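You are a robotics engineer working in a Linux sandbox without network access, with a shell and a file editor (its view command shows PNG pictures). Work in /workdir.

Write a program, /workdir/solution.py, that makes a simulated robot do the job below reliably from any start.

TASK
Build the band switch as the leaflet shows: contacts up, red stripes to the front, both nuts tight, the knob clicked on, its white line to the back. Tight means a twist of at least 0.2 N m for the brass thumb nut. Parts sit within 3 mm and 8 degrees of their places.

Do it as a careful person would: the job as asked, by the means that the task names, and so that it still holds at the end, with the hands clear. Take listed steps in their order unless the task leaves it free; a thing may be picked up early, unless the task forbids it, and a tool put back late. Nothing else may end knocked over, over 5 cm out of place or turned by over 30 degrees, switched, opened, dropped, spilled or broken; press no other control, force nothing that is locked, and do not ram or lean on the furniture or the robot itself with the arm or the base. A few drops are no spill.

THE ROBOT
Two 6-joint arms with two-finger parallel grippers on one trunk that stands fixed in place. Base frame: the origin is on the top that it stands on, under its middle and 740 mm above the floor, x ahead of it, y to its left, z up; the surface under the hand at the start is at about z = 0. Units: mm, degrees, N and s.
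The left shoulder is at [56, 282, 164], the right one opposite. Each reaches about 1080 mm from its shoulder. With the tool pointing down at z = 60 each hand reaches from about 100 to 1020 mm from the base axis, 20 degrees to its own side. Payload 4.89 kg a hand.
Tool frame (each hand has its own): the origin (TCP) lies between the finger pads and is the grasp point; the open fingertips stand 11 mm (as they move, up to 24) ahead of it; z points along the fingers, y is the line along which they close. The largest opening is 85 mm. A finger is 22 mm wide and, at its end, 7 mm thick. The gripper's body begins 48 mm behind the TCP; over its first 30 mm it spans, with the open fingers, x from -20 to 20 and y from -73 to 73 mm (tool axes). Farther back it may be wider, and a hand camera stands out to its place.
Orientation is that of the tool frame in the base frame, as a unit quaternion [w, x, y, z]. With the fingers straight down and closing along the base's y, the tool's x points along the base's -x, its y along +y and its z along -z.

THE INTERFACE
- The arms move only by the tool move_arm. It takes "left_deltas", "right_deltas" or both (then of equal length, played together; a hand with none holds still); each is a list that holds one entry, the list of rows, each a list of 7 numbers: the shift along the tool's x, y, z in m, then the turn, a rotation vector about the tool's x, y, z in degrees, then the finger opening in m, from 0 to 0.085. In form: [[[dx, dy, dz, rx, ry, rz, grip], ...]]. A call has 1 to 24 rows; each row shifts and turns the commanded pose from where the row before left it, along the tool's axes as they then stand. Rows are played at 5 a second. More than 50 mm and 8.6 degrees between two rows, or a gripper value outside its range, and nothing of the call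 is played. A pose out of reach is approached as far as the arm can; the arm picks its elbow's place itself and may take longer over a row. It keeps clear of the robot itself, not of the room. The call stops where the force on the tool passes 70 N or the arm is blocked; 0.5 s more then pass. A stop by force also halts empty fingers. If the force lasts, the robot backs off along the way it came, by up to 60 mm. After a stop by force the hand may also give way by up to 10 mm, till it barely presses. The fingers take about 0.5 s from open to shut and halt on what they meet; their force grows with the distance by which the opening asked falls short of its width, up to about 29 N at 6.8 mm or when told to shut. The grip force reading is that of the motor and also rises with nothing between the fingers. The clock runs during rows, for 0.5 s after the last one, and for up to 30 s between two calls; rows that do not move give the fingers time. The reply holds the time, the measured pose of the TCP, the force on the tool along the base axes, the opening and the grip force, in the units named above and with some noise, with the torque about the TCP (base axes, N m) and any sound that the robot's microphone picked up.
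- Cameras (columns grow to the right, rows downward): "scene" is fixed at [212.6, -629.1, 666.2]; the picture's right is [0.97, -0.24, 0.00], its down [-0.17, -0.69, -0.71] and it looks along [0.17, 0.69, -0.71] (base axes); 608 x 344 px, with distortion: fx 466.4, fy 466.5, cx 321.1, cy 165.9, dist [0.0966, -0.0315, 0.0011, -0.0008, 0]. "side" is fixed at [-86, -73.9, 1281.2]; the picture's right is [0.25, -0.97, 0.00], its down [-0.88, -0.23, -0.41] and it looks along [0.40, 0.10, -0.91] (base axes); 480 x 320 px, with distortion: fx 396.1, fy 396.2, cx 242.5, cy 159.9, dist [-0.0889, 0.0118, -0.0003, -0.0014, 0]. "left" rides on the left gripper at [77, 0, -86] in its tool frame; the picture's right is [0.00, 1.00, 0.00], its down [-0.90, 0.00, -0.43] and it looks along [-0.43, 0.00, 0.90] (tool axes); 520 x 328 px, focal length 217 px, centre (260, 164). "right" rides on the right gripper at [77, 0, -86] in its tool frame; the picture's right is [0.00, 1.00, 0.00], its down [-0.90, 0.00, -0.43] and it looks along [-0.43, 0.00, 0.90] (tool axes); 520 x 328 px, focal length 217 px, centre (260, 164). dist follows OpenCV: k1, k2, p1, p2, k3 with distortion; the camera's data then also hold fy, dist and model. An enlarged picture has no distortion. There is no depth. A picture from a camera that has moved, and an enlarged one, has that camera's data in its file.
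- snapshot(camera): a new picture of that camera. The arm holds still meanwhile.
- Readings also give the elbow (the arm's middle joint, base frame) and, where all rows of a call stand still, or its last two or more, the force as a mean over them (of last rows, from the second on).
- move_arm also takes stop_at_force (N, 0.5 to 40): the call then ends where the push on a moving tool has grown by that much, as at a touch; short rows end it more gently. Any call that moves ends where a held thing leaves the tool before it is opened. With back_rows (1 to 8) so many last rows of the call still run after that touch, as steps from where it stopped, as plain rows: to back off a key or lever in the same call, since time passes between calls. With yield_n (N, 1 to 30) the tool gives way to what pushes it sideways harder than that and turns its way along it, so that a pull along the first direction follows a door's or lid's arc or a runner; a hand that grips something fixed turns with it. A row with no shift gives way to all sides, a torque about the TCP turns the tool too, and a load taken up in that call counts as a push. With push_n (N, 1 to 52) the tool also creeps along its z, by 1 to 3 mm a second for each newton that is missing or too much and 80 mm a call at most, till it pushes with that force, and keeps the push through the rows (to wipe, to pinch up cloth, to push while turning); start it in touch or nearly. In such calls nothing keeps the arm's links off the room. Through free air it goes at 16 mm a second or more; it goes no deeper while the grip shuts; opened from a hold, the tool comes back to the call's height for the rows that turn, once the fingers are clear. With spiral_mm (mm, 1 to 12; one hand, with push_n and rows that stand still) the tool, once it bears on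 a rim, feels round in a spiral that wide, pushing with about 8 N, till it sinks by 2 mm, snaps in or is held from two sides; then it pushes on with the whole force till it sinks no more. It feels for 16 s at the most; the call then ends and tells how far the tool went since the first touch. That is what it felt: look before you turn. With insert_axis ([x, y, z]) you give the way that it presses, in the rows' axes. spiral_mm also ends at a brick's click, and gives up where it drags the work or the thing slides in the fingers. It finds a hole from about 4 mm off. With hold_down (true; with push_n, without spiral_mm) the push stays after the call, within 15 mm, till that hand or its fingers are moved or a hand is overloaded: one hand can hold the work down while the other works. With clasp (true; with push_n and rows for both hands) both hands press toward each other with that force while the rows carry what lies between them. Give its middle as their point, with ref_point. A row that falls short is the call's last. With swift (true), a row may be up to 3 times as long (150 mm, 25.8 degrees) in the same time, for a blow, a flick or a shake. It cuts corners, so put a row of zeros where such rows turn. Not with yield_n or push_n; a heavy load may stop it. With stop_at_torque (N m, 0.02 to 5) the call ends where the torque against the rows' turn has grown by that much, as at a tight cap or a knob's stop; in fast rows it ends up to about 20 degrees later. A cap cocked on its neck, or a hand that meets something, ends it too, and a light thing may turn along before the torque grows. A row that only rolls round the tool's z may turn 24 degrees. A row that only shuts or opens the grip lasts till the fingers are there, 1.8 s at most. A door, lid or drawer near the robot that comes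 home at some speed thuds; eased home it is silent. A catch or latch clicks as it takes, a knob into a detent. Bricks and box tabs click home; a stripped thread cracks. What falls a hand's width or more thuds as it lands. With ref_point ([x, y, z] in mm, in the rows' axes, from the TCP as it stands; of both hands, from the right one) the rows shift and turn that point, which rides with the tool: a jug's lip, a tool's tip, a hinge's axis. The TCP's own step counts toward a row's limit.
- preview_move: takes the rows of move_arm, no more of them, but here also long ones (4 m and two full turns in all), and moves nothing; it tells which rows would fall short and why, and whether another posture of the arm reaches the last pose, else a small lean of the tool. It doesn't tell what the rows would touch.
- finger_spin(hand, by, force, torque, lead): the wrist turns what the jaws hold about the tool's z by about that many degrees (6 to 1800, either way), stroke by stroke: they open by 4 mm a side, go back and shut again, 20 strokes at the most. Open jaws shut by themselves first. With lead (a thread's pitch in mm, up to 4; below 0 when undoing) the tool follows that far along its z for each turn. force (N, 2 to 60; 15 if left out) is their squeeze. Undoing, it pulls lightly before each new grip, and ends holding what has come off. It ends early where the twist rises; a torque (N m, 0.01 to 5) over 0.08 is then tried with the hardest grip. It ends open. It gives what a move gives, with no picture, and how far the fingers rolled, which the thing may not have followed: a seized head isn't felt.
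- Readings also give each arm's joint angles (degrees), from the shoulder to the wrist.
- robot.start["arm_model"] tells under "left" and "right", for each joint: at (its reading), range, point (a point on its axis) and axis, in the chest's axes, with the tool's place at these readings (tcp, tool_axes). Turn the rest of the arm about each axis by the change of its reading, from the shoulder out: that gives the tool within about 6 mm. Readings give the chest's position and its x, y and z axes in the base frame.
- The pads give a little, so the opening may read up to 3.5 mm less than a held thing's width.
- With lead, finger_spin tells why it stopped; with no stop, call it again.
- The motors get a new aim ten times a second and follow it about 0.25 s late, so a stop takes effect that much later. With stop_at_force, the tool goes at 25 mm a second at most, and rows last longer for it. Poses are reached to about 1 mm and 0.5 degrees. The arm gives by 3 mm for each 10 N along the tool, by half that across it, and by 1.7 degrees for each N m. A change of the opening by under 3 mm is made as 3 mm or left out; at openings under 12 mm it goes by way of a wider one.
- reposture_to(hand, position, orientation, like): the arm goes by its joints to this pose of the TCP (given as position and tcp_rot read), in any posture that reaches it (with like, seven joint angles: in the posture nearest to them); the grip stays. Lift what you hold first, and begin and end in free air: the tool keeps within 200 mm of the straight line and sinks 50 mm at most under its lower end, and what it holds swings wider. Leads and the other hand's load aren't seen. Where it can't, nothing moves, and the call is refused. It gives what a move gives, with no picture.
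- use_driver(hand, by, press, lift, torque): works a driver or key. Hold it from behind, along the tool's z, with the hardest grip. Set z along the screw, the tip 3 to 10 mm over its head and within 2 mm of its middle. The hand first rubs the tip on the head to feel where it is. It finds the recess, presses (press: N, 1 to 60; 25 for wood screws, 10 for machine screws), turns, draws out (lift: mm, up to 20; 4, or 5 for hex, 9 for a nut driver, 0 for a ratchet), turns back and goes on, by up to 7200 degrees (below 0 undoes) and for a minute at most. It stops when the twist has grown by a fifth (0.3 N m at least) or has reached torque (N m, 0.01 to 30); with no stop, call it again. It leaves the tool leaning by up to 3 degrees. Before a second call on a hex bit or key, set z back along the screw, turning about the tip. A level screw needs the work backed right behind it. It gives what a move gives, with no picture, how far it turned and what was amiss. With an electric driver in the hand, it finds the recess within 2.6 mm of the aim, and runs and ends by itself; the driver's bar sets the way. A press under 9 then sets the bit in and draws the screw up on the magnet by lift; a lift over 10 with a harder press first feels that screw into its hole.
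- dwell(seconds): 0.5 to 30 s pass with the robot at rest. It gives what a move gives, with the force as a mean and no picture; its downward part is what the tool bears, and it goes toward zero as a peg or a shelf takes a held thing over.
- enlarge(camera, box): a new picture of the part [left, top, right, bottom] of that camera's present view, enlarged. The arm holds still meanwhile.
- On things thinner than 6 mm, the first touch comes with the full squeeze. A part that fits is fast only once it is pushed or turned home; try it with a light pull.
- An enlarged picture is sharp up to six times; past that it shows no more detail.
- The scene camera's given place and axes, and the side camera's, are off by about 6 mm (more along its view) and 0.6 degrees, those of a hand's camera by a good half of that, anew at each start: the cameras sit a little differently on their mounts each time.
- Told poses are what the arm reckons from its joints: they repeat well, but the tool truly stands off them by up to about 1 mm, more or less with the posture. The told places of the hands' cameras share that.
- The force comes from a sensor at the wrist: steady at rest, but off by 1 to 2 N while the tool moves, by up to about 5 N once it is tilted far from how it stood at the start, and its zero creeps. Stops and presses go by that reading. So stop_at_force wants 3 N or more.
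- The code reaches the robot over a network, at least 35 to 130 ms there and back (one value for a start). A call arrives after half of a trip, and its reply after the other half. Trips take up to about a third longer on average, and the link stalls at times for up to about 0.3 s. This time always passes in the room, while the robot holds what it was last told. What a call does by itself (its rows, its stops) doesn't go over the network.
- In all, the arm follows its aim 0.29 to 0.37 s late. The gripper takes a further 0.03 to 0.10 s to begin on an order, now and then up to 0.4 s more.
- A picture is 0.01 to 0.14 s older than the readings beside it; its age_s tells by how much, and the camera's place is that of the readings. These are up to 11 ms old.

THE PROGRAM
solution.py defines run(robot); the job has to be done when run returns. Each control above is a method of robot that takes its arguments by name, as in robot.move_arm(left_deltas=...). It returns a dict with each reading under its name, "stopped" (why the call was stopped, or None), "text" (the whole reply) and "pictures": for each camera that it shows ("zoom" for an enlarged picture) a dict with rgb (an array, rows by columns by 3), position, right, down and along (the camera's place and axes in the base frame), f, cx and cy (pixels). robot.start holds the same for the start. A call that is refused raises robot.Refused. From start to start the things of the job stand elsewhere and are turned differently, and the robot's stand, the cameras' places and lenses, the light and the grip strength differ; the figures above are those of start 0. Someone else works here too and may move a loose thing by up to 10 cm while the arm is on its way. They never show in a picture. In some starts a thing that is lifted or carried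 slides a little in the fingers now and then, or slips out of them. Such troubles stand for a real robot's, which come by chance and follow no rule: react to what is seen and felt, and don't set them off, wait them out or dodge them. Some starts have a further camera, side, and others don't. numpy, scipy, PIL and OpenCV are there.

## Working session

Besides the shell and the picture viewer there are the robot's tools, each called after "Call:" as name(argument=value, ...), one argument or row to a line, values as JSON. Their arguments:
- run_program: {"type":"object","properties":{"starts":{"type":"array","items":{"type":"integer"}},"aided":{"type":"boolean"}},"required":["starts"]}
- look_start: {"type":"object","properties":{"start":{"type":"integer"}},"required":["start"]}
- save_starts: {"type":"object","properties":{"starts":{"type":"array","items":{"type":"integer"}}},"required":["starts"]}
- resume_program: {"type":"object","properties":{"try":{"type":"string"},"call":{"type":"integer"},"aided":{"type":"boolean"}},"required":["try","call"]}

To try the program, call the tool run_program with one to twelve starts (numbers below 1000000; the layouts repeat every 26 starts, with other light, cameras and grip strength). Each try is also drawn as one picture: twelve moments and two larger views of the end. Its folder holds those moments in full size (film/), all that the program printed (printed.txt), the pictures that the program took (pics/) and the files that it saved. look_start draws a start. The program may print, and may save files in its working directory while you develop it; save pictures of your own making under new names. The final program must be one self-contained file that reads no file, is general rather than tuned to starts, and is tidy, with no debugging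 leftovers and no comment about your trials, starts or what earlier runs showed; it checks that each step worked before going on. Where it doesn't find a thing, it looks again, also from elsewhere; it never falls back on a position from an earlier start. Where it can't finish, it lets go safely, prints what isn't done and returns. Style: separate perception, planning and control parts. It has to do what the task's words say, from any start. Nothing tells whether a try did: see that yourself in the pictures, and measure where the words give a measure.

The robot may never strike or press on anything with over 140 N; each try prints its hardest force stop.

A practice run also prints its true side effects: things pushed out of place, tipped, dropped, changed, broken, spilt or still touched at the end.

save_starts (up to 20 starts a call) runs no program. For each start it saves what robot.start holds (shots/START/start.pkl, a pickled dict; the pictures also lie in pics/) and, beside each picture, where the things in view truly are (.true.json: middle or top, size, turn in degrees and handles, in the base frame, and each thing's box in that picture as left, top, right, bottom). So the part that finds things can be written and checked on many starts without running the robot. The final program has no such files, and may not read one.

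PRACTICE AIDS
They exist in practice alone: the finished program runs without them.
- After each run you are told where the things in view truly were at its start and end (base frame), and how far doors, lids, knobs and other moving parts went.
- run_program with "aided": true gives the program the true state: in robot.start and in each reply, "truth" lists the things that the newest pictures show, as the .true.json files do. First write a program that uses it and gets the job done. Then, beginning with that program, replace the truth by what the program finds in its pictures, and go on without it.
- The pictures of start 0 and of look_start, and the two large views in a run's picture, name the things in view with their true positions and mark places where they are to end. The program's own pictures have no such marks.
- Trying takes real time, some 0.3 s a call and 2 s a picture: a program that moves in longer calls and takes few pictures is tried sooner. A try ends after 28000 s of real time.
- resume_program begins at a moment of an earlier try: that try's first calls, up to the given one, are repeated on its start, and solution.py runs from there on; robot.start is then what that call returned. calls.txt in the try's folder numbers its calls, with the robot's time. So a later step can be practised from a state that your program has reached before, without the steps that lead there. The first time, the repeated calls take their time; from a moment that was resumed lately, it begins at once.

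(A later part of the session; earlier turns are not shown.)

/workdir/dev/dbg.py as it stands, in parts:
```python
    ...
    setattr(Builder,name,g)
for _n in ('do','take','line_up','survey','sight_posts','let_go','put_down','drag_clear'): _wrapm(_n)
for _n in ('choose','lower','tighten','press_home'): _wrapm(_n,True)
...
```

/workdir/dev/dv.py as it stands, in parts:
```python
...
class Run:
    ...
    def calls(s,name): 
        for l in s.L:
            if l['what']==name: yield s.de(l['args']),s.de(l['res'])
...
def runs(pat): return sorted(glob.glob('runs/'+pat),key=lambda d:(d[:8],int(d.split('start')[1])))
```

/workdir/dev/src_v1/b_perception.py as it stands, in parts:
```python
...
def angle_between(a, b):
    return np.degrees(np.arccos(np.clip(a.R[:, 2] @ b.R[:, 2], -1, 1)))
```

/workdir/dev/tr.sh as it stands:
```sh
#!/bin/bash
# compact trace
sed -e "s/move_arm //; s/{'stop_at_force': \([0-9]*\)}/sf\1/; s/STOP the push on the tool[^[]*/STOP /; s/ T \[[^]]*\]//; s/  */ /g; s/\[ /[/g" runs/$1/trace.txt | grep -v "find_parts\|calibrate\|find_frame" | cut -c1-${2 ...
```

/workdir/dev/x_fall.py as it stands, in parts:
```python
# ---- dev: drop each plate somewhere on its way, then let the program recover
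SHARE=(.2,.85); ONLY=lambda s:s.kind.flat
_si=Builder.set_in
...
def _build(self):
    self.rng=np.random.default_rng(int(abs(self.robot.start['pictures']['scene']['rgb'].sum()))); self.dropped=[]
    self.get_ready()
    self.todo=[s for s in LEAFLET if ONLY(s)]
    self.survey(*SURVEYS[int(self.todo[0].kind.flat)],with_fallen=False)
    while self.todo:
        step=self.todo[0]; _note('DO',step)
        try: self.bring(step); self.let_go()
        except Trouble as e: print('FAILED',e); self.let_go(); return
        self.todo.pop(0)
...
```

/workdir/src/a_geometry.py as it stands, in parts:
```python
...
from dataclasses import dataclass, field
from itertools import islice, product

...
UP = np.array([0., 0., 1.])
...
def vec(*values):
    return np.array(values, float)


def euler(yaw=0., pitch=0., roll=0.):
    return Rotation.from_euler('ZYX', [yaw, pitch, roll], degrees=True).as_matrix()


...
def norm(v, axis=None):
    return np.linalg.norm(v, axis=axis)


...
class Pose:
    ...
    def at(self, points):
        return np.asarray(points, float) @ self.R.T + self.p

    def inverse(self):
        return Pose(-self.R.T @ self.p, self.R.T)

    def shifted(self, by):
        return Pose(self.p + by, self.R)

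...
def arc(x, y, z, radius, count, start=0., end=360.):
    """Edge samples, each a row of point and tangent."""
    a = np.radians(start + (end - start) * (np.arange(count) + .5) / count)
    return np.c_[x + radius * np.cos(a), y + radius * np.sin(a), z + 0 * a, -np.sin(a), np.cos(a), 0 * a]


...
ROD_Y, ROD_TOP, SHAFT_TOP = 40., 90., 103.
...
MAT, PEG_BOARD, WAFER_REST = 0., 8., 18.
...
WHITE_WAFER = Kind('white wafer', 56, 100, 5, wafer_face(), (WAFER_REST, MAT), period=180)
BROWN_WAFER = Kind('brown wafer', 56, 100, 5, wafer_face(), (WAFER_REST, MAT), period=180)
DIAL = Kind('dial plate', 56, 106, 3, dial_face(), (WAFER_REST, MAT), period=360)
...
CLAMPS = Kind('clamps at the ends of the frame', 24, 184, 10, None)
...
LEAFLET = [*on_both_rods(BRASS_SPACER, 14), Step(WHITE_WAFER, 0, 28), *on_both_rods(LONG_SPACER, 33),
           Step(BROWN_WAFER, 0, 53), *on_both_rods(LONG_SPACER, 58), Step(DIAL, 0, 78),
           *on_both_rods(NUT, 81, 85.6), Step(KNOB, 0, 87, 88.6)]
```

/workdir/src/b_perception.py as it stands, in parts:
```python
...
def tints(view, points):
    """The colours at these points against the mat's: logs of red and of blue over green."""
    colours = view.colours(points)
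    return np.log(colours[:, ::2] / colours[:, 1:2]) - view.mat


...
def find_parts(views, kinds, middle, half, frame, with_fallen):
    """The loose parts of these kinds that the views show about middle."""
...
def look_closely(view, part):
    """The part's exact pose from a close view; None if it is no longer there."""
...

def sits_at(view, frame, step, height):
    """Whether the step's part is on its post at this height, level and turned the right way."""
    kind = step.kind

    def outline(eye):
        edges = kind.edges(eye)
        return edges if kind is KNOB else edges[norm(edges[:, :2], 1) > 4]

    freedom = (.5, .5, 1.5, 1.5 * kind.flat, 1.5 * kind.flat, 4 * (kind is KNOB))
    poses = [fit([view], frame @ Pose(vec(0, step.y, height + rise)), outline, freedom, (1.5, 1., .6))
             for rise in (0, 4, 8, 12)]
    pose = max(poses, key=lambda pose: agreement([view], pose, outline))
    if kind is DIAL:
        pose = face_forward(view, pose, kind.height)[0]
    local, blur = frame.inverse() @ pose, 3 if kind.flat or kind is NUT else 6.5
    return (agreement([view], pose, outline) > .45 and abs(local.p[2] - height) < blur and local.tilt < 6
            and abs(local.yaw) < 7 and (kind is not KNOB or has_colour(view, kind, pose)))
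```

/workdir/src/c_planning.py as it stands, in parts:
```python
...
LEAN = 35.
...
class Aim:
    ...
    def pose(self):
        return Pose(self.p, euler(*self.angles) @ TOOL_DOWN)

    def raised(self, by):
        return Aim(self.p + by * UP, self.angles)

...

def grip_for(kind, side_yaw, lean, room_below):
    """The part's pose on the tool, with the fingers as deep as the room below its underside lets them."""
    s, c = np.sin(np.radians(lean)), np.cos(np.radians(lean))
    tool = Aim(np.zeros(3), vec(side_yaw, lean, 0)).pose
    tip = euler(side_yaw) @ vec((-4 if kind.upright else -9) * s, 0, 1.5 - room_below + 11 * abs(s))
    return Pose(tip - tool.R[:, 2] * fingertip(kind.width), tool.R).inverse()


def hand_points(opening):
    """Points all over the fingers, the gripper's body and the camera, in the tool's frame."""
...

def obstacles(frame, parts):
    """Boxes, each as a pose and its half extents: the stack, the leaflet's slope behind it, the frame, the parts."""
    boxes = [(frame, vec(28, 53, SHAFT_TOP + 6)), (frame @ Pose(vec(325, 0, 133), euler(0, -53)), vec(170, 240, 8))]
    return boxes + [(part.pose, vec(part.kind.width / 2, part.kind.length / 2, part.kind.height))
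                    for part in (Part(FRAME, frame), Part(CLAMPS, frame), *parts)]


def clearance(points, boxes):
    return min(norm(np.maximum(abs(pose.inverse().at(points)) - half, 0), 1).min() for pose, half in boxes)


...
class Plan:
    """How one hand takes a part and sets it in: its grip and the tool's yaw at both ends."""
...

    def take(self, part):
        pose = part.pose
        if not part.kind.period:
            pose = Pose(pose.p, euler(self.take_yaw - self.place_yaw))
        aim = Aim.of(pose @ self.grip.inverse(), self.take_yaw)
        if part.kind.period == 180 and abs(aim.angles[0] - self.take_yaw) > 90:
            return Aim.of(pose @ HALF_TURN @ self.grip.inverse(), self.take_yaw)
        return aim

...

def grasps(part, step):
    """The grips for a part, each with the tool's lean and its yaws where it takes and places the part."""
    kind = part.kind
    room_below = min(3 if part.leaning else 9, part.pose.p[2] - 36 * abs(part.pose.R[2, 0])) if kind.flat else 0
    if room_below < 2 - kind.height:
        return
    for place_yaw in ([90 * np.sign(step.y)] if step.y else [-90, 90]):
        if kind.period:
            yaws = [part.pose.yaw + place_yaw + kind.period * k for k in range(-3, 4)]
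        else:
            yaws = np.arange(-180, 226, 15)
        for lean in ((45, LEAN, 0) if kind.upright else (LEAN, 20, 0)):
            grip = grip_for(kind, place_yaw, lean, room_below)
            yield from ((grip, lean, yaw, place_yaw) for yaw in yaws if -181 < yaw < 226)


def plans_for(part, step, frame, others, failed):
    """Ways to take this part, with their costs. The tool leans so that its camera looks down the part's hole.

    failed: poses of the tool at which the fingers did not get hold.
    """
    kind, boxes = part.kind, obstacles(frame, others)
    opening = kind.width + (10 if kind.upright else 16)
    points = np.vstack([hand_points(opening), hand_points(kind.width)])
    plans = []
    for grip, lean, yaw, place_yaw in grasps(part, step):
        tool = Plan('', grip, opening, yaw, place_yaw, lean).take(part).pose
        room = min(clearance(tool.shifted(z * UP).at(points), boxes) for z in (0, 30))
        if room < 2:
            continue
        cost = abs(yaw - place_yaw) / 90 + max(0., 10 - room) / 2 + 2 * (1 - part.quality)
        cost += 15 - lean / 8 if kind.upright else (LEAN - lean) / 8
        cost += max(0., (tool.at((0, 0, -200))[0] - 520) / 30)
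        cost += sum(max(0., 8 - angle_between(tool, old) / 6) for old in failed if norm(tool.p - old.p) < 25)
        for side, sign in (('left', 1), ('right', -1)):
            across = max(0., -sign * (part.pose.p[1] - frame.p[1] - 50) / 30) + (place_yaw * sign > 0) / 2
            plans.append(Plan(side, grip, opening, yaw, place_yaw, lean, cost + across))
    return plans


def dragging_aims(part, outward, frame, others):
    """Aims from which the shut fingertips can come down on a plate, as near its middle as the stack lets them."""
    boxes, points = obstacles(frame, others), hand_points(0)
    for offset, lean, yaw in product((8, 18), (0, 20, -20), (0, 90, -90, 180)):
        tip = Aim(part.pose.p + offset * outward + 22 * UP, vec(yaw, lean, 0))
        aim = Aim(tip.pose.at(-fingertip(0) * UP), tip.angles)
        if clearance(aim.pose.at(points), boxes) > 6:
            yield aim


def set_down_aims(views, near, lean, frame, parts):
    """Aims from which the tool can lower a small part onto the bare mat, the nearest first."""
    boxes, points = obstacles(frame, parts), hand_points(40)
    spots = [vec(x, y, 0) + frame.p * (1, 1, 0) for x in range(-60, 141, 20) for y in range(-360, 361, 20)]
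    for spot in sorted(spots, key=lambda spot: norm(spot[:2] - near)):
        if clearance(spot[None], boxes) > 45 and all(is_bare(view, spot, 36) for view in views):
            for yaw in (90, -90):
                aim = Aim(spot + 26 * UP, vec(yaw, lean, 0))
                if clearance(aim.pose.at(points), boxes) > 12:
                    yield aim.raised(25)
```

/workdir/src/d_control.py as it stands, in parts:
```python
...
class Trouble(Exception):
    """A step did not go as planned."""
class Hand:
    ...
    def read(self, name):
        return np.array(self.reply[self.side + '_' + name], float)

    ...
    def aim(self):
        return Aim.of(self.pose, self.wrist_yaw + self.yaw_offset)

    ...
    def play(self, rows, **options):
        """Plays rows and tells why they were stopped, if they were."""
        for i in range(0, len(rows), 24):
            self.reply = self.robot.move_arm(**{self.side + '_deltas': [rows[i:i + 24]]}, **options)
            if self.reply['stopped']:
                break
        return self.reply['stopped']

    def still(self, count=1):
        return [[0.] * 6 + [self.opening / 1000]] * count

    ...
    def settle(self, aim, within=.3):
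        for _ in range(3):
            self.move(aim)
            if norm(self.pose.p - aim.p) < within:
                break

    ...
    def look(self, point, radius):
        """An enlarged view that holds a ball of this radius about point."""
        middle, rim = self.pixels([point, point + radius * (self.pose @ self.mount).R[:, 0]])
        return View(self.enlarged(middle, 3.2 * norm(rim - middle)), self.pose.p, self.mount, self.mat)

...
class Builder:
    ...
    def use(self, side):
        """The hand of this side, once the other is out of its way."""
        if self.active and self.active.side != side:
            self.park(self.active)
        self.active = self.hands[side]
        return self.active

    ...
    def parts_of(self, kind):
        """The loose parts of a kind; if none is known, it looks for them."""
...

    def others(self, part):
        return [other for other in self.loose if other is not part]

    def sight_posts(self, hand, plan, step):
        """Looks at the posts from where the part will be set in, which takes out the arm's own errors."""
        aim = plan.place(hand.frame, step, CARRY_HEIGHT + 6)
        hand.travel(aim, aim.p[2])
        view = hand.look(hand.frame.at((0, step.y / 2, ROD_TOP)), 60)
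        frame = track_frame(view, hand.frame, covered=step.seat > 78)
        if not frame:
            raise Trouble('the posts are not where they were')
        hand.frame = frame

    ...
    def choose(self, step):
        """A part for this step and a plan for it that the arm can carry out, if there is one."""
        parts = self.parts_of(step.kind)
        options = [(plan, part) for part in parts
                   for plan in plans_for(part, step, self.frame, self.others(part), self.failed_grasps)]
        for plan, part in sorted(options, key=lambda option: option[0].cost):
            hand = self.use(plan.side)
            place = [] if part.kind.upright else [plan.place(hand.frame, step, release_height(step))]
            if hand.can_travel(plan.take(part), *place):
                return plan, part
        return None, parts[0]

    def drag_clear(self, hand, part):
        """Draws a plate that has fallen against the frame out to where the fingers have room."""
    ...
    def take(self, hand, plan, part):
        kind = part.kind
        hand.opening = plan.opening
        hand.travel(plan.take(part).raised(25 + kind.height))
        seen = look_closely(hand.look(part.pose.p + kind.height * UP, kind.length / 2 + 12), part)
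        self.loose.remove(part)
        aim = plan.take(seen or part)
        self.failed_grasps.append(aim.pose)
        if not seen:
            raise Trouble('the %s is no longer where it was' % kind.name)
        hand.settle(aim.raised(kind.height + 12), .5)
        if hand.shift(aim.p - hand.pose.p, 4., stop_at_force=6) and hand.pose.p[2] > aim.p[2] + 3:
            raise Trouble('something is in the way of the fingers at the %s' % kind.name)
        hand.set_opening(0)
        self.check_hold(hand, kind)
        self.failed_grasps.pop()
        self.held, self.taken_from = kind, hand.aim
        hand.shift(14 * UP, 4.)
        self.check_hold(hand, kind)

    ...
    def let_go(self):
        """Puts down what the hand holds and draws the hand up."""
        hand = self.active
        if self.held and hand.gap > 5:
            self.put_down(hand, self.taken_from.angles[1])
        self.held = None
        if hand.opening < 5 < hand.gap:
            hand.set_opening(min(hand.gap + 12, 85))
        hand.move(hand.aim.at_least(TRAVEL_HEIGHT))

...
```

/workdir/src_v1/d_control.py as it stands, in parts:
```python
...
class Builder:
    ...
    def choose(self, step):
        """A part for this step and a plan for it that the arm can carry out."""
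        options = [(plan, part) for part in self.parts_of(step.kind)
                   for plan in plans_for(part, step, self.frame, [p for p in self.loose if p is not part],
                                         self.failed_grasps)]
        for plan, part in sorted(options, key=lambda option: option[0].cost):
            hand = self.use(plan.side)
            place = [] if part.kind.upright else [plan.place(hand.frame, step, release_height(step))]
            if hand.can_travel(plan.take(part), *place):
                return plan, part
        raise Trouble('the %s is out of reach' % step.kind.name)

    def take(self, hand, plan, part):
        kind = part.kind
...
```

```bash
cd /workdir; for r in 111 103 109; do echo == $r; bash dev/tr.sh 034_start$r 190 | tail -n 22 | head -n 16; done; grep find_parts runs/034_start103/trace.txt | cut -c1-260 | tail -7
```

```text
== 111
[64 79] DROPPED white wafer 7 10
[68 82] sits v13 white wafer 28 False
[71 85] sits v14 white wafer 28 False
[74 88] sits v15 white wafer 28 False
[77 91] sits v16 white wafer 28 False
[103 115] choose (None, <white wafer [273.26 116.86 12.57] yaw 168.0 tilt 7.1 q0.93>)
[106 130] left sf5 p [254.2, 125.5, 41.2] F [-0.9, 0.7, -1.3] gap 0.0 26.1 STOP stopped in row 11 (left hand): the force on the tool changed by as much as was asked; the commanded pose now l
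[107 134] left {'push_n': 8} p [210.4, 119.2, 26.1] F [0.4, 6.2, 14.5] gap 0.0 29.0 
[120 143] choose (None, <white wafer [255.96 116.87 11.24] yaw 173.9 tilt 23.4 q0.97>)
[123 159] left sf5 p [248.9, 125.7, 39.2] F [-2.1, 1.0, -2.1] gap 0.0 28.7 STOP stopped in row 11 (left hand): the force on the tool changed by as much as was asked; the commanded pose now l
[124 162] left {'push_n': 8} p [211.6, 120.2, 26.0] F [5.6, -1.3, 4.7] gap 0.0 28.7 
[125 164] left {} p [210.0, 121.2, 26.8] F [-3.1, 5.5, -5.5] gap 0.0 29.0 STOP stopped in row 1 (left hand): the force on the tool passed its limit at 70 N (the readings are from after the s
[125 164] TROUBLE in let_go the left hand did not arrive (stopped in row 1 (left hand): the force on the tool passed its limit at 70 N (the readings are from after the stop); the commanded p
[126 165] left {} p [211.1, 120.4, 27.0] F [-1.4, 1.1, -1.0] gap 0.0 28.9 STOP stopped in row 1 (left hand): the force on the tool passed its limit at 70 N (the readings are from after the s
[126 165] TROUBLE in let_go the left hand did not arrive (stopped in row 1 (left hand): the force on the tool passed its limit at 70 N (the readings are from after the stop); the commanded p
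[139 174] choose (None, <white wafer [254.54 116.75 10.94] yaw 173.2 tilt 20.5 q0.77>)
== 103
[79 90] sits v16 white wafer 28 False
[105 112] choose (None, <white wafer [311.54 125.28 11.17] yaw 12.6 tilt 13.2 q0.95>)
[108 126] left sf5 p [318.6, 133.9, 39.1] F [2.2, 1.1, 2.2] gap 0.0 24.5 STOP stopped in row 11 (left hand): the force on the tool changed by as much as was asked; the commanded pose now lie
[109 130] left {'push_n': 8} p [368.0, 131.6, 33.0] F [1.9, 1.0, 1.9] gap 0.0 28.0 
[122 138] choose (None, <white wafer [341.36 125.76 11.43] yaw 28.3 tilt 14.0 q1.00>)
[125 151] left sf5 p [358.5, 126.5, 36.4] F [1.4, 0.6, -1.3] gap 0.0 28.2 STOP stopped in row 12 (left hand): the force on the tool changed by as much as was asked; the commanded pose now li
[126 155] left {'push_n': 8} p [399.3, 126.8, 25.7] F [-15.4, 2.3, 22.6] gap 0.0 28.5 
[139 162] choose (None, <white wafer [352.15 125.78 8.7 ] yaw 28.3 tilt 12.8 q0.87>)
[142 176] left sf5 p [358.1, 127.7, 38.9] F [0.2, -0.2, 1.0] gap 0.0 27.9 STOP stopped in row 10 (left hand): the force on the tool changed by as much as was asked; the commanded pose now li
[143 180] left {'push_n': 8} p [407.3, 127.4, 24.9] F [0.0, -0.2, -0.1] gap 0.0 28.8 
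[156 187] choose (None, <white wafer [361.85 125.73 7.56] yaw 30.1 tilt 9.5 q0.84>)
[159 201] left sf5 p [371.0, 125.9, 36.3] F [0.2, -0.4, 1.1] gap 0.0 28.0 STOP stopped in row 12 (left hand): the force on the tool changed by as much as was asked; the commanded pose now li
[160 205] left {'push_n': 8} p [417.9, 125.4, 23.4] F [-10.3, 1.5, 13.7] gap 0.0 27.9 
[173 212] choose (None, <white wafer [365.97 124.88 7.06] yaw 30.5 tilt 9.3 q0.86>)
[176 226] left sf5 p [374.2, 125.3, 35.8] F [0.4, -0.1, 1.0] gap 0.0 28.0 STOP stopped in row 11 (left hand): the force on the tool changed by as much as was asked; the commanded pose now li
[177 230] left {'push_n': 8} p [420.7, 124.9, 23.3] F [-9.8, 1.0, 14.3] gap 0.0 27.8 
== 109
[229 298] sits v42 dial plate 78 False
[242 307] choose (None, <dial plate [338.49 113.63 10.3 ] yaw 38.5 tilt 6.3 q0.88>)
[245 318] right sf5 p [355.5, 114.5, 37.2] F [-0.4, -0.7, 1.3] gap 0.0 16.0 STOP stopped in row 12 (right hand): the force on the tool changed by as much as was asked; the commanded pose now
[246 322] right {'push_n': 8} p [395.9, 115.2, 25.5] F [-14.9, 0.9, 16.2] gap 0.0 19.1 
[260 333] choose (None, <dial plate [346.28 119.42 11.2 ] yaw 33.1 tilt 24.1 q0.76>)
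[263 343] left sf5 p [353.5, 118.5, 38.6] F [0.8, -0.3, 0.8] gap 0.0 20.6 STOP stopped in row 13 (left hand): the force on the tool changed by as much as was asked; the commanded pose now li
[264 347] left {'push_n': 8} p [402.6, 119.2, 29.1] F [-1.0, 0.1, 4.1] gap 0.0 20.9 
[277 354] choose (None, <dial plate [375.27 117.07 7.12] yaw 25.0 tilt 13.7 q0.89>)
[280 366] left sf5 p [384.9, 117.5, 32.5] F [0.5, -0.2, 1.4] gap 0.0 15.6 STOP stopped in row 14 (left hand): the force on the tool changed by as much as was asked; the commanded pose now li
[281 370] left {'push_n': 8} p [430.9, 117.9, 23.6] F [-12.2, 0.9, 16.2] gap 0.0 20.3 
[294 377] choose (None, <dial plate [378.42 117.09 0. ] yaw 23.4 tilt 0.0 q0.91>)
[297 388] left sf5 p [387.3, 118.3, 26.9] F [0.5, -0.5, 0.3] gap 0.0 16.1 STOP stopped in row 12 (left hand): the force on the tool changed by as much as was asked; the commanded pose now li
[298 392] left {'push_n': 8} p [435.5, 119.1, 23.5] F [-6.3, 0.2, 8.3] gap 0.0 20.6 
[311 399] choose (None, <dial plate [378.66 116.9 0. ] yaw 23.4 tilt 0.0 q0.94>)
[314 409] left sf5 p [385.2, 118.7, 26.7] F [0.4, 0.0, 1.2] gap 0.0 16.1 STOP stopped in row 12 (left hand): the force on the tool changed by as much as was asked; the commanded pose now lie
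[315 413] left {'push_n': 8} p [432.6, 118.4, 23.7] F [-8.8, 0.6, 12.2] gap 0.0 20.6 
[105 112]   find_parts (v19, v20) (<dial plate [406.91 316.63  18.  ] yaw 13.3 tilt 0.0 q0.96>, <white wafer [311.54 125.28  11.17] yaw 12.6 tilt 13.2 q0.95>, <brown wafer [235.94 276.04  18.  ] yaw 13.3 tilt 0.0 q0.94>)
[122 138]   find_parts (v21, v22) (<white wafer [341.36 125.76  11.43] yaw 28.3 tilt 14.0 q1.00>, <dial plate [406.96 316.52  18.  ] yaw 13.4 tilt 0.0 q0.97>, <brown wafer [235.94 275.97  18.  ] yaw 13.4 tilt 0.0 q0.95>)
[139 162]   find_parts (v23, v24) (<dial plate [406.94 316.34  18.  ] yaw 13.3 tilt 0.0 q0.94>, <brown wafer [235.9  275.78  18.  ] yaw 13.4 tilt 0.0 q0.92>, <white wafer [352.15 125.78   8.7 ] yaw 28.3 tilt 12.8 q0.87>)
[156 187]   find_parts (v25, v26) (<dial plate [407.12 316.53  18.  ] yaw 13.4 tilt 0.0 q0.94>, <brown wafer [236.07 275.98  18.  ] yaw 13.4 tilt 0.0 q0.93>, <white wafer [361.85 125.73   7.56] yaw 30.1 tilt 9.5 q0.84>)
[173 212]   find_parts (v27, v28) (<dial plate [407.   316.37  18.  ] yaw 13.4 tilt 0.0 q0.95>, <brown wafer [235.98 275.79  18.  ] yaw 13.4 tilt 0.0 q0.94>, <white wafer [365.97 124.88   7.06] yaw 30.5 tilt 9.3 q0.86>)
[190 237]   find_parts (v29, v30) (<dial plate [406.78 316.43  18.  ] yaw 13.4 tilt 0.0 q0.95>, <brown wafer [235.83 275.85  18.  ] yaw 13.5 tilt 0.0 q0.92>, <white wafer [368.52 124.64   7.74] yaw 31.2 tilt 9.1 q0.83>)
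[207 262]   find_parts (v31, v32) (<dial plate [407.01 316.38  18.  ] yaw 13.4 tilt 0.0 q0.96>, <brown wafer [236.01 275.86  18.  ] yaw 13.5 tilt 0.0 q0.94>, <white wafer [369.92 124.23   7.77] yaw 32.0 tilt 10.3 q0.89>)
```

```bash
cd /workdir; for r in 107 100 106; do echo == $r; bash dev/tr.sh 034_start$r 150 | grep -v "push_n\|sits\|track" | sed 's/STOP stopped.*/STOP/' | head -n 42 | tail -n 36; done
```

```text
== 107
[64 76] DROPPED white wafer 4 9
[78 83] choose (<left take 75 place 90 cost 4.6 lean 35>, <white wafer [271.53 192.94 18.44] yaw 165.0 tilt 20.7 q0.96>)
[82 99] held v16 white wafer shift [0.21 -0.21 -0.09] turn [-0.19 -0.77 -0.6 ] q 0.98
[82 99] close v16 <white wafer [271.74 192.73 18.35] yaw 164.4 tilt 20.7 q0.98> [0.21 -0.21 -0.09]
[85 103] left sf6 p [270.9, 190.9, 40.4] F [0.5, 0.6, 0.6] gap 72.5 0.0 
[89 109] held v17 white wafer shift [0.02 -0.11 -0.73] turn [-0.13 -0.34 0.16] q 0.92
[91 116] left sf6 p [299.5, 54.9, 80.7] F [1.2, 0.4, 0.6] gap 56.0 24.2 
[92 118] left sf6 p [299.5, 54.9, 65.4] F [1.2, 0.1, 0.8] gap 56.0 24.8 
[92 118] lower True
[94 121] DO brown wafer
[95 121] choose (<left take -109 place -90 cost 0.4 lean 35>, <brown wafer [177.04 253.18 18. ] yaw 160.8 tilt 0.0 q0.93>)
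[100 130] close v19 <brown wafer [177.12 253.87 18. ] yaw 160.9 tilt 0.0 q0.92> [0.08 0.7 0. ]
[104 136] left sf6 p [175.1, 248.5, 33.1] F [-0.6, -1.4, 1.8] gap 72.8 0.1 
[107 142] left {} p [282.7, 72.9, 131.1] F [-0.4, -0.4, 1.4] gap 60.5 0.1 thud 
[109 144] DROPPED brown wafer 7 11
[149 179] preview left hand would fall short: row 5, 6 (row 5: the arm would meet the robot's body; short by 115.0 mm and 0.0 degrees; another posture
[151 190] preview right hand would fall short: row 5, 6 (row 5: the arm would meet the other arm; short by 58.0 mm and 0.0 degrees; another posture of
[153 191] preview left hand would fall short: row 5, 6 (row 5: the arm would meet the robot's body; short by 112.0 mm and 0.0 degrees; another posture
[154 191] preview left hand would fall short: row 4 (row 4: the arm would meet the robot's body; short by 47.0 mm and 0.0 degrees; another posture of 
[156 193] choose (<right take 98 place 90 cost 3.1 lean 20>, <brown wafer [197.87 131.57 0. ] yaw 8.5 tilt 0.0 q0.97>)
[160 199] close v29 <brown wafer [198.59 131.75 0. ] yaw 8.7 tilt 0.0 q0.98> [0.72 0.18 0. ]
[162 202] right sf6 p [198.3, 135.7, 23.6] F [-0.8, 0.1, -0.2] gap 72.0 0.1 
[165 208] right {} p [300.4, 53.3, 135.9] F [-0.4, 0.2, -0.2] gap 12.0 4.0 STOP
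[167 214] right sf4 p [198.1, 134.7, 25.6] F [-0.2, 0.1, 0.8] gap 0.0 16.6 STOP
[181 225] choose (None, <brown wafer [242.72 52.93 7.91] yaw 165.7 tilt 17.2 q1.00>)
[184 239] left sf5 p [234.7, 54.4, 38.6] F [0.5, 0.1, 1.1] gap 0.0 18.4 STOP
[198 250] choose (None, <brown wafer [239.79 52.28 7.36] yaw 165.2 tilt 16.1 q1.00>)
[201 264] left sf5 p [230.9, 52.3, 37.5] F [0.1, 0.3, 1.1] gap 0.0 18.3 STOP
[215 276] choose (None, <brown wafer [239.69 52.33 8.1 ] yaw 164.9 tilt 16.3 q1.00>)
[218 291] left sf5 p [234.2, 52.2, 38.6] F [0.2, 0.2, 1.2] gap 0.0 17.8 STOP
[232 302] choose (None, <brown wafer [235.24 50.86 5.91] yaw 164.0 tilt 14.3 q1.00>)
[235 318] left sf5 p [226.3, 50.5, 36.6] F [0.1, 0.5, 1.1] gap 0.0 18.1 STOP
[249 329] choose (None, <brown wafer [235.02 51.21 6.77] yaw 163.5 tilt 14.6 q1.00>)
[252 344] left sf5 p [226.8, 51.7, 37.1] F [0.3, 0.2, 1.2] gap 0.0 18.2 STOP
[266 355] choose (None, <brown wafer [234.67 50.62 6.78] yaw 162.6 tilt 14.3 q1.00>)
[269 370] left sf5 p [225.7, 50.8, 36.6] F [0.0, 0.1, 0.6] gap 0.0 14.6 STOP
== 100
[53 58] choose (<left take -87 place -90 cost 0.1 lean 35>, <white wafer [305.21 308.62 18. ] yaw 3.1 tilt 0.0 q0.96>)
[57 68] close v12 <white wafer [305.88 307.97 18. ] yaw 2.9 tilt 0.0 q1.00> [0.67 -0.66 0. ]
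[59 71] left sf6 p [305.9, 301.1, 32.6] F [0.6, 0.3, -2.0] gap 72.5 0.0 
[62 77] left {} p [302.1, 118.1, 129.6] F [0.8, 0.1, -2.3] gap 60.5 0.0 thud 
[64 79] DROPPED white wafer 6 11
[104 116] preview left hand would fall short: row 4 (row 4: the arm would meet the robot's body; short by 23.0 mm and 0.0 degrees; another posture of 
[105 116] choose (<left take -89 place -90 cost 1.9 lean 20>, <white wafer [303.54 196.45 0. ] yaw 0.5 tilt 0.0 q1.00>)
[109 131] close v22 None None
[109 131] TROUBLE in take the white wafer is no longer where it was
[123 140] preview left hand would fall short: row 4, 5 (row 4: the arm would meet the robot's body; short by 60.0 mm and 0.0 degrees; another posture 
[124 140] choose (<left take -87 place -90 cost 2.0 lean 20>, <white wafer [273.8 199.63 0. ] yaw 2.8 tilt 0.0 q0.95>)
[128 156] close v26 <white wafer [273.69 199.63 0. ] yaw 2.8 tilt 0.0 q0.99> [-0.12 -0.01 0. ]
[131 160] left sf6 p [273.6, 196.7, 23.9] F [0.7, 0.1, -0.7] gap 72.2 0.2 
[135 166] held v27 white wafer shift [0.53 -0.49 -0.55] turn [0.1 -0.21 -0.04] q 0.86
[139 175] left sf6 p [299.4, 47.4, 80.7] F [0.4, 0.1, -1.6] gap 55.0 37.3 
[140 177] left sf6 p [299.5, 47.5, 65.2] F [0.4, 0.6, -1.4] gap 55.0 37.1 
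[140 177] lower True
[142 180] DO brown wafer
[143 180] choose (<left take -87 place -90 cost 0.2 lean 35>, <brown wafer [217.27 303.95 18. ] yaw 3.0 tilt 0.0 q0.92>)
[147 185] close v29 <brown wafer [218.03 304.36 18. ] yaw 3.0 tilt 0.0 q0.84> [0.76 0.41 0. ]
[150 189] left sf6 p [217.5, 298.3, 32.8] F [0.5, 0.8, -1.8] gap 72.5 0.0 
[155 198] DROPPED brown wafer 8 11
[181 219] choose (None, <brown wafer [252.17 88.43 12.87] yaw 156.3 tilt 22.8 q1.00>)
[184 235] right sf5 p [245.2, 89.0, 40.8] F [-0.2, -1.1, 0.8] gap 0.0 30.6 STOP
[199 250] choose (None, <brown wafer [233.99 89.02 6.25] yaw 157.9 tilt 13.4 q0.84>)
[202 264] left sf5 p [225.4, 89.2, 36.3] F [0.3, 0.0, 0.8] gap 0.0 28.4 STOP
[216 275] choose (None, <brown wafer [234.14 89.36 7.48] yaw 157.2 tilt 11.6 q0.75>)
[219 291] left sf5 p [225.6, 89.8, 36.5] F [0.6, -0.1, 0.7] gap 0.0 29.7 STOP
[233 302] choose (None, <brown wafer [233.96 89.53 7.83] yaw 157.2 tilt 11.3 q0.74>)
[236 317] left sf5 p [225.9, 90.5, 36.6] F [0.6, 0.3, 0.5] gap 0.0 28.1 STOP
[250 328] choose (None, <brown wafer [233.68 89.26 6.61] yaw 157.2 tilt 14.5 q1.00>)
[253 342] left sf5 p [226.0, 90.3, 36.6] F [0.6, 0.3, 0.4] gap 0.0 29.5 STOP
[267 354] choose (None, <brown wafer [233.59 89.45 7.42] yaw 157.4 tilt 12.3 q0.78>)
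[270 368] left sf5 p [227.3, 89.0, 36.9] F [0.3, 0.5, 0.4] gap 0.0 29.9 STOP
[284 379] choose (None, <brown wafer [231.21 90.08 8.2 ] yaw 159.4 tilt 10.4 q0.73>)
[287 394] left sf5 p [223.8, 89.9, 36.5] F [0.9, 0.2, 0.6] gap 0.0 27.7 STOP
== 106
[106 122] choose (<left take 82 place 90 cost 2.5 lean 20>, <white wafer [321.87 197.87 3.88] yaw 171.7 tilt 4.9 q0.99>)
[110 136] held v22 white wafer shift [-1.02 0.29 0.35] turn [-0.19 1.77 0.07] q 1.00
[110 136] close v22 <white wafer [320.86 198.17 4.23] yaw 171.8 tilt 3.9 q1.00> [-1.02 0.29 0.35]
[114 142] left sf6 p [320.8, 200.3, 26.0] F [0.6, -0.6, 1.7] gap 72.0 0.0 
[118 148] held v23 white wafer shift [-0.34 -0.93 -0.55] turn [0.16 0.76 0.32] q 0.89
[122 157] left sf6 p [300.6, 54.7, 79.6] F [1.4, -0.2, 1.5] gap 56.0 30.2 
[123 160] left sf6 p [300.4, 54.9, 63.4] F [1.7, -0.3, 1.8] gap 56.0 29.3 
[123 160] lower True
[125 162] DO brown wafer
[126 162] choose (<left take -103 place -90 cost 0.3 lean 35>, <brown wafer [244.77 296.15 18. ] yaw 166.5 tilt 0.0 q0.92>)
[131 173] close v25 <brown wafer [244.71 296.29 18. ] yaw 166.7 tilt 0.0 q0.86> [-0.06 0.14 0. ]
[135 179] left sf6 p [244.3, 290.0, 32.9] F [0.2, -0.2, 0.7] gap 72.4 0.1 
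[138 185] left {} p [293.4, 78.8, 130.1] F [-0.3, 0.1, -0.2] gap 60.3 0.1 thud 
[140 188] DROPPED brown wafer 7 11
[180 225] preview left hand would fall short: row 4 (row 4: the arm would meet the robot's body; short by 40.0 mm and 0.0 degrees; another posture of 
[182 235] choose (<right take 83 place 90 cost 5.8 lean 35>, <brown wafer [282.76 148.49 6.89] yaw 172.6 tilt 9.0 q0.88>)
[186 242] held v35 brown wafer shift [-1.37 0.13 0.38] turn [-0.49 2.91 -0.77] q 0.96
[186 242] close v35 <brown wafer [281.39 148.62 7.28] yaw 171.8 tilt 9.1 q0.96> [-1.37 0.13 0.38]
[188 246] right sf6 p [282.3, 157.6, 27.0] F [-1.0, 2.8, 0.7] gap 72.0 0.1 
[192 252] held v36 brown wafer shift [-0.25 -0.08 0.04] turn [-0.41 0.18 -0.46] q 0.86
[196 261] right sf6 p [300.6, 56.3, 79.8] F [-1.1, 1.9, 1.3] gap 56.0 30.5 
[197 262] right sf6 p [300.6, 56.1, 72.1] F [-1.2, 2.2, 1.0] gap 56.0 29.6 
[197 262] lower True
[199 265] DO dial plate
[201 270] choose (<left take -103 place -90 cost 0.3 lean 35>, <dial plate [415.77 255.67 18. ] yaw -13.2 tilt 0.0 q0.92>)
[205 278] close v38 <dial plate [415.91 255.04 18. ] yaw -13.3 tilt 0.0 q1.00> [0.14 -0.64 0. ]
[207 281] left sf6 p [414.6, 249.0, 33.2] F [0.4, -0.5, 0.5] gap 72.4 0.1 
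[212 290] DROPPED dial plate 9 10
[238 312] choose (None, <dial plate [362.61 67.15 6.95] yaw 5.6 tilt 13.9 q1.00>)
[241 326] right sf5 p [371.8, 67.4, 33.8] F [1.7, -0.1, 1.2] gap 0.0 19.9 STOP
[256 341] choose (None, <dial plate [375.5 67.04 0. ] yaw 0.3 tilt 0.0 q0.99>)
[259 351] left sf5 p [384.1, 67.5, 26.9] F [0.7, -0.6, 2.2] gap 0.0 19.9 STOP
[273 363] choose (None, <dial plate [375.76 66.72 0. ] yaw 0.3 tilt 0.0 q1.00>)
[276 374] left sf5 p [383.5, 66.9, 26.9] F [0.8, -0.5, 1.9] gap 0.0 19.7 STOP
[290 386] choose (None, <dial plate [378.08 67.55 0. ] yaw -0.1 tilt 0.0 q0.94>)
[293 398] left sf5 p [386.6, 67.2, 27.0] F [0.7, -0.7, 2.8] gap 0.0 20.2 STOP
```

```bash
cd /workdir; cat > dev/ed.py <<'E'
def edit(p,*pairs):
    s=open(p).read()
    for old,new in pairs:
        assert s.count(old)==1,(p,old,s.count(old))
        s=s.replace(old,new)
    open(p,'w').write(s)
def between(p,a,b):
    s=open(p).read(); i=s.index(a); return s[i:s.index(b,i)]
E
PYTHONPATH=$PYTHONPATH:dev python - <<'E'
from ed import *
edit('src/a_geometry.py',("import islice, product","import islice, product"))
P='src/c_planning.py'
edit(P,(between(P,"def dragging_aims(","def set_down_aims("),""),
(between(P,"def obstacles(","def clearance("),
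'''def obstacles(frame, parts):
    """Boxes, each as a pose and its half extents: the stack, its holder, the clamps, the leaflet and the parts."""
    boxes = [(frame, vec(28, 53, SHAFT_TOP + 6)), (frame, vec(45, 70, 12)), (frame, vec(12, 92, CLAMPS.height)),
             (frame @ Pose(vec(325, 0, 133), euler(0, -53)), vec(170, 240, 8))]
    return boxes + [(part.pose, vec(part.kind.width / 2, part.kind.length / 2, part.kind.height)) for part in parts]


'''),
(between(P,"def grasps(","def plans_for("),
'''def depths(part):
    """How far below a part's underside the fingertips may reach, the best first."""
    if not part.kind.flat:
        return [-1.5]
    return [depth for depth in (7.5, 1.5, -.5, -1.5, -3) if 1 - part.kind.height < depth < (2 if part.leaning else 8)]


def grasps(part, step):
    """The grips for a part, each with its depth, the tool's lean and its yaws where it takes and places the part."""
    kind = part.kind
    leans = (45, LEAN, 0) if kind.upright else (LEAN, 20, 0)
    for place_yaw, lean, depth in product([90 * np.sign(step.y)] if step.y else [-90, 90], leans, depths(part)):
        if kind.period:
            yaws = [part.pose.yaw + place_yaw + kind.period * k for k in range(-3, 4)]
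        else:
            yaws = np.arange(-180, 226, 15)
        grip = grip_for(kind, place_yaw, lean, depth)
        yield from ((grip, depth, lean, yaw, place_yaw) for yaw in yaws if -181 < yaw < 226)


'''),
('''def grip_for(kind, side_yaw, lean, room_below):
    """The part's pose on the tool, with the fingers as deep as the room below its underside lets them."""''',
'''def grip_for(kind, side_yaw, lean, depth):
    """The part's pose on the tool, with the fingertips' lowest corners this far below its underside."""'''),
("1.5 - room_below + 11 * abs(s)","11 * abs(s) - depth"),
("for grip, lean, yaw, place_yaw in grasps","for grip, depth, lean, yaw, place_yaw in grasps"),
('''        if room < 2:
''','''        if min(room, tool.at(points)[:, 2].min() + .5) < .5:
'''),
(" + 2 * (1 - part.quality)\n"," + 2 * (1 - part.quality) - min(depth, 3)\n"),
)
C='src/d_control.py'
edit(C,(between(C,"        return None, parts[0]","    def take("),"""        raise Trouble('the %s is out of reach' % step.kind.name)

"""),
(between(C,'        """A part for this step and a plan','        for plan, part in sorted'),
'''        """A part for this step and a plan for it that the arm can carry out."""
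        options = [(plan, part) for part in self.parts_of(step.kind)
                   for plan in plans_for(part, step, self.frame, [p for p in self.loose if p is not part],
                                         self.failed_grasps)]
'''),
(between(C,"    def others(","    def sight_posts("),""),
('''                hand = self.active
                if not plan:
                    self.drag_clear(hand, part)
                elif part.kind.upright:
''','''                hand = self.use(plan.side)
                if part.kind.upright:
'''),
('''        hand = self.active
        fell_over_frame''','''        hand = self.active
        hand.play(hand.still(2))
        fell_over_frame'''),
('''        seen = look_closely(hand.look(part.pose.p + kind.height * UP, kind.length / 2 + 12), part)
''','''        view = hand.look(part.pose.p + kind.height * UP, kind.length / 2 + 12)
        seen = look_closely(view, part)
'''),
('''        hand.settle(aim.raised(kind.height + 12), .5)
''','''        if lies_face_down(view, seen):
            raise Trouble('the %s lies face down' % kind.name)
        hand.settle(aim.raised(kind.height + 12), .5)
'''))
B='src/b_perception.py'
edit(B,("def sits_at(",'''def lies_face_down(view, part):
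    """Whether a plate that has fallen off its rest shows neither contacts nor a stripe."""
    if not part.kind.flat or (part.pose.p[2] == WAFER_REST and not part.leaning):
        return False
    ring = tints(view, part.pose.at(arc(0, 0, part.kind.height, 20.5, 120)[:, :3]))
    return np.percentile(abs(ring - np.median(ring, 0)).max(1), 95) < .12


def sits_at('''))
edit('dev/dbg.py',(",'drag_clear')",")"))
E
cat > dev/t15.py <<'E'
from dv import *
# face-down measure and plans for fallen plates, from logged surveys
def meas(view,part):
    ring = tints(view, part.pose.at(arc(0, 0, part.kind.height, 20.5, 120)[:, :3]))
    return np.percentile(abs(ring - np.median(ring, 0)).max(1), 95)
M=[]
for d in runs('02[7-9]*')+runs('03[0134]*'):
    try: R=Run(d)
    except Exception: continue
    for a,res in R.calls('look_closely'):
        if res and res.kind.flat: M.append((round(float(meas(a[0],res)),2),d[5:],res.kind.name[:5],round(res.pose.p[2])))
print(len(M),sorted(M)[:12])
for d,i in (('runs/033_start106',-1),('runs/033_start107',-1)):
    R=Run(d); a,res=list(R.calls('find_parts'))[i]
    for p in find_parts(a[0],{WHITE_WAFER,BROWN_WAFER,DIAL},*a[2:5],True): print(d,p.kind.name,p.pose.p,[round(float(meas(v,p)),2) for v in a[0]])
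for d in runs('034*'):
    R=Run(d); seen=[]
    for a,res in R.calls('find_parts'):
        for p in res:
            if p.kind.flat and (p.leaning or p.pose.p[2]<9) and p.kind not in seen:
                seen.append(p.kind)
                pl=sorted(plans_for(p,[s for s in LEAFLET if s.kind is p.kind][0],a[4],[o for o in res if o is not p],[]),key=lambda x:x.cost)
                print(d[-3:],p.kind.name,p.pose.p,'tilt %.0f side %.0f'%(p.pose.tilt,np.degrees(np.arcsin(p.pose.R[2,0]))),len(pl),pl and 'lean %d cost %.1f tipz %.1f'%(pl[0].lean,pl[0].cost,pl[0].grip.inverse().at(hand_points(56))[:,2].min()))
E
PYTHONPATH=$PYTHONPATH:dev python dev/t15.py
```

```text
201 [(0.17, '027_start133', 'white', 18), (0.18, '034_start109', 'white', 0), (0.19, '029_start211', 'dial ', 18), (0.19, '034_start102', 'dial ', 18), (0.2, '033_start107', 'dial ', 18), (0.24, '027_start136', 'dial ', 18), (0.24, '031_start136', 'dial ', 18), (0.29, '033_start110', 'dial ', 18), (0.3, '034_start107', 'brown', 0), (0.35, '034_start108', 'dial ', 17), (0.38, '029_start206', 'dial ', 18), (0.39, '028_start142', 'dial ', 18)]
runs/033_start106 white wafer [378.47  97.78   7.95] [0.01, 0.01]
runs/033_start106 brown wafer [245.79 293.46  18.  ] [0.27, 0.16]
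runs/033_start107 white wafer [177.07  70.92   2.46] [0.6, 0.72]
runs/033_start107 dial plate [343.28 195.87  18.  ] [0.31, 0.3]
runs/033_start107 brown wafer [189.09 160.75   2.44] [0.06, 0.06]
100 white wafer [303.54 196.45   0.  ] tilt 0 side 0 48 lean 35 cost 1.0 tipz 0.5
100 brown wafer [252.17  88.43  12.87] tilt 23 side -21 0 []
102 white wafer [291.36 234.72  16.65] tilt 19 side -1 52 lean 35 cost 2.2 tipz -1.5
102 brown wafer [253.83 174.7    0.  ] tilt 0 side 0 48 lean 35 cost 1.2 tipz 0.5
103 white wafer [311.54 125.28  11.17] tilt 13 side -4 56 lean 35 cost 3.8 tipz -1.5
106 white wafer [321.87 197.87   3.88] tilt 5 side -2 64 lean 20 cost 1.3 tipz -1.5
106 brown wafer [282.76 148.49   6.89] tilt 9 side -4 40 lean 35 cost 3.2 tipz -1.5
106 dial plate [362.61  67.15   6.95] tilt 14 side -14 0 []
107 white wafer [271.53 192.94  18.44] tilt 21 side -0 28 lean 35 cost 3.1 tipz -1.5
107 brown wafer [197.87 131.57   0.  ] tilt 0 side 0 60 lean 35 cost 1.1 tipz 0.5
108 white wafer [288.25 238.64  13.82] tilt 15 side -1 80 lean 35 cost 1.0 tipz -1.5
108 brown wafer [226.39 195.67   0.  ] tilt 0 side 0 60 lean 35 cost 1.1 tipz 0.5
108 dial plate [365.14 243.59  17.47] tilt 18 side -0 30 lean 35 cost -0.9 tipz -1.5
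109 white wafer [237.54  83.35  12.28] tilt 17 side -16 0 []
109 brown wafer [191.49 172.1    4.56] tilt 5 side -0 96 lean 35 cost -1.4 tipz -1.5
109 dial plate [338.49 113.63  10.3 ] tilt 6 side -6 0 []
111 white wafer [273.26 116.86  12.57] tilt 7 side -2 0 []
```

```bash
cd /workdir; PYTHONPATH=$PYTHONPATH:dev python - <<'E'
from ed import *
P='src/c_planning.py'
edit(P,(between(P,"def depths(","def set_down_aims("),
'''def approaches(part, step):
    """The tool's lean, and its yaws where it takes the part and where it places it."""
    kind = part.kind
    leans = (45, LEAN, 0) if kind.upright else (LEAN, 20, 0)
    for lean, place_yaw in product(leans, [90 * np.sign(step.y)] if step.y else [-90, 90]):
        if kind.period:
            yaws = [part.pose.yaw + place_yaw + kind.period * k for k in range(-3, 4)]
        else:
            yaws = np.arange(-180, 226, 15)
        yield from ((lean, yaw, place_yaw) for yaw in yaws if -181 < yaw < 226)


def grip_depths(part):
    """How far below a part's underside the fingertips may reach, the best first."""
    if not part.kind.flat:
        return [-1.5]
    return [depth for depth in (7.5, 1.5, -.5, -1.5, -3) if 1 - part.kind.height < depth < (2 if part.leaning else 8)]


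def plans_for(part, step, frame, others, failed):
    """Ways to take this part, with their costs. The tool leans so that its camera looks down the part's hole.

    failed: poses of the tool at which the fingers did not get hold.
    """
    kind, boxes = part.kind, obstacles(frame, others)
    opening = kind.width + (10 if kind.upright else 16)
    points = np.vstack([hand_points(opening), hand_points(kind.width)])
    plans = []
    for lean, yaw, place_yaw in approaches(part, step):
        for depth in grip_depths(part):
            grip = grip_for(kind, place_yaw, lean, depth)
            tool = Plan('', grip, opening, yaw, place_yaw, lean).take(part).pose
            room = min(clearance(tool.shifted(z * UP).at(points), boxes) for z in (0, 30))
            if room > .5 and tool.at(points)[:, 2].min() > MAT:
                break
        else:
            continue
        cost = abs(yaw - place_yaw) / 90 + max(0., 10 - room) / 2 + 2 * (1 - part.quality) - min(depth, 2)
        cost += 15 - lean / 8 if kind.upright else (LEAN - lean) / 8
        cost += max(0., (tool.at((0, 0, -200))[0] - 520) / 30)
        cost += sum(max(0., 8 - angle_between(tool, old) / 6) for old in failed if norm(tool.p - old.p) < 25)
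        for side, sign in (('left', 1), ('right', -1)):
            across = max(0., -sign * (part.pose.p[1] - frame.p[1] - 50) / 30) + (place_yaw * sign > 0) / 2
            plans.append(Plan(side, grip, opening, yaw, place_yaw, lean, cost + across))
    return plans


'''))
edit('src/b_perception.py',(", 95) < .12",", 95) < .1"))
edit('dev/x_fall.py',("ONLY=lambda s:s.kind.flat","ONLY=lambda s:not s.kind.flat and s.seat not in (33,)"),("SHARE=(.2,.85)","SHARE=(.1,.9)"),
("print('FAILED',e); self.let_go(); return","print('FAILED',e); self.let_go()"))
E
PYTHONPATH=$PYTHONPATH:dev python dev/t15.py | tail -8;  ./build.sh dev/dbg.py dev/x_fall.py
```

```text
107 brown wafer [197.87 131.57   0.  ] tilt 0 side 0 20 lean 35 cost 1.1 tipz 0.5
108 white wafer [288.25 238.64  13.82] tilt 15 side -1 20 lean 35 cost 1.0 tipz -1.5
108 brown wafer [226.39 195.67   0.  ] tilt 0 side 0 20 lean 35 cost 1.1 tipz 0.5
108 dial plate [365.14 243.59  17.47] tilt 18 side -0 10 lean 35 cost -0.9 tipz -1.5
109 white wafer [237.54  83.35  12.28] tilt 17 side -16 0 []
109 brown wafer [191.49 172.1    4.56] tilt 5 side -0 24 lean 35 cost -1.4 tipz -1.5
109 dial plate [338.49 113.63  10.3 ] tilt 6 side -6 0 []
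111 white wafer [273.26 116.86  12.57] tilt 7 side -2 0 []
1359 solution.py
```

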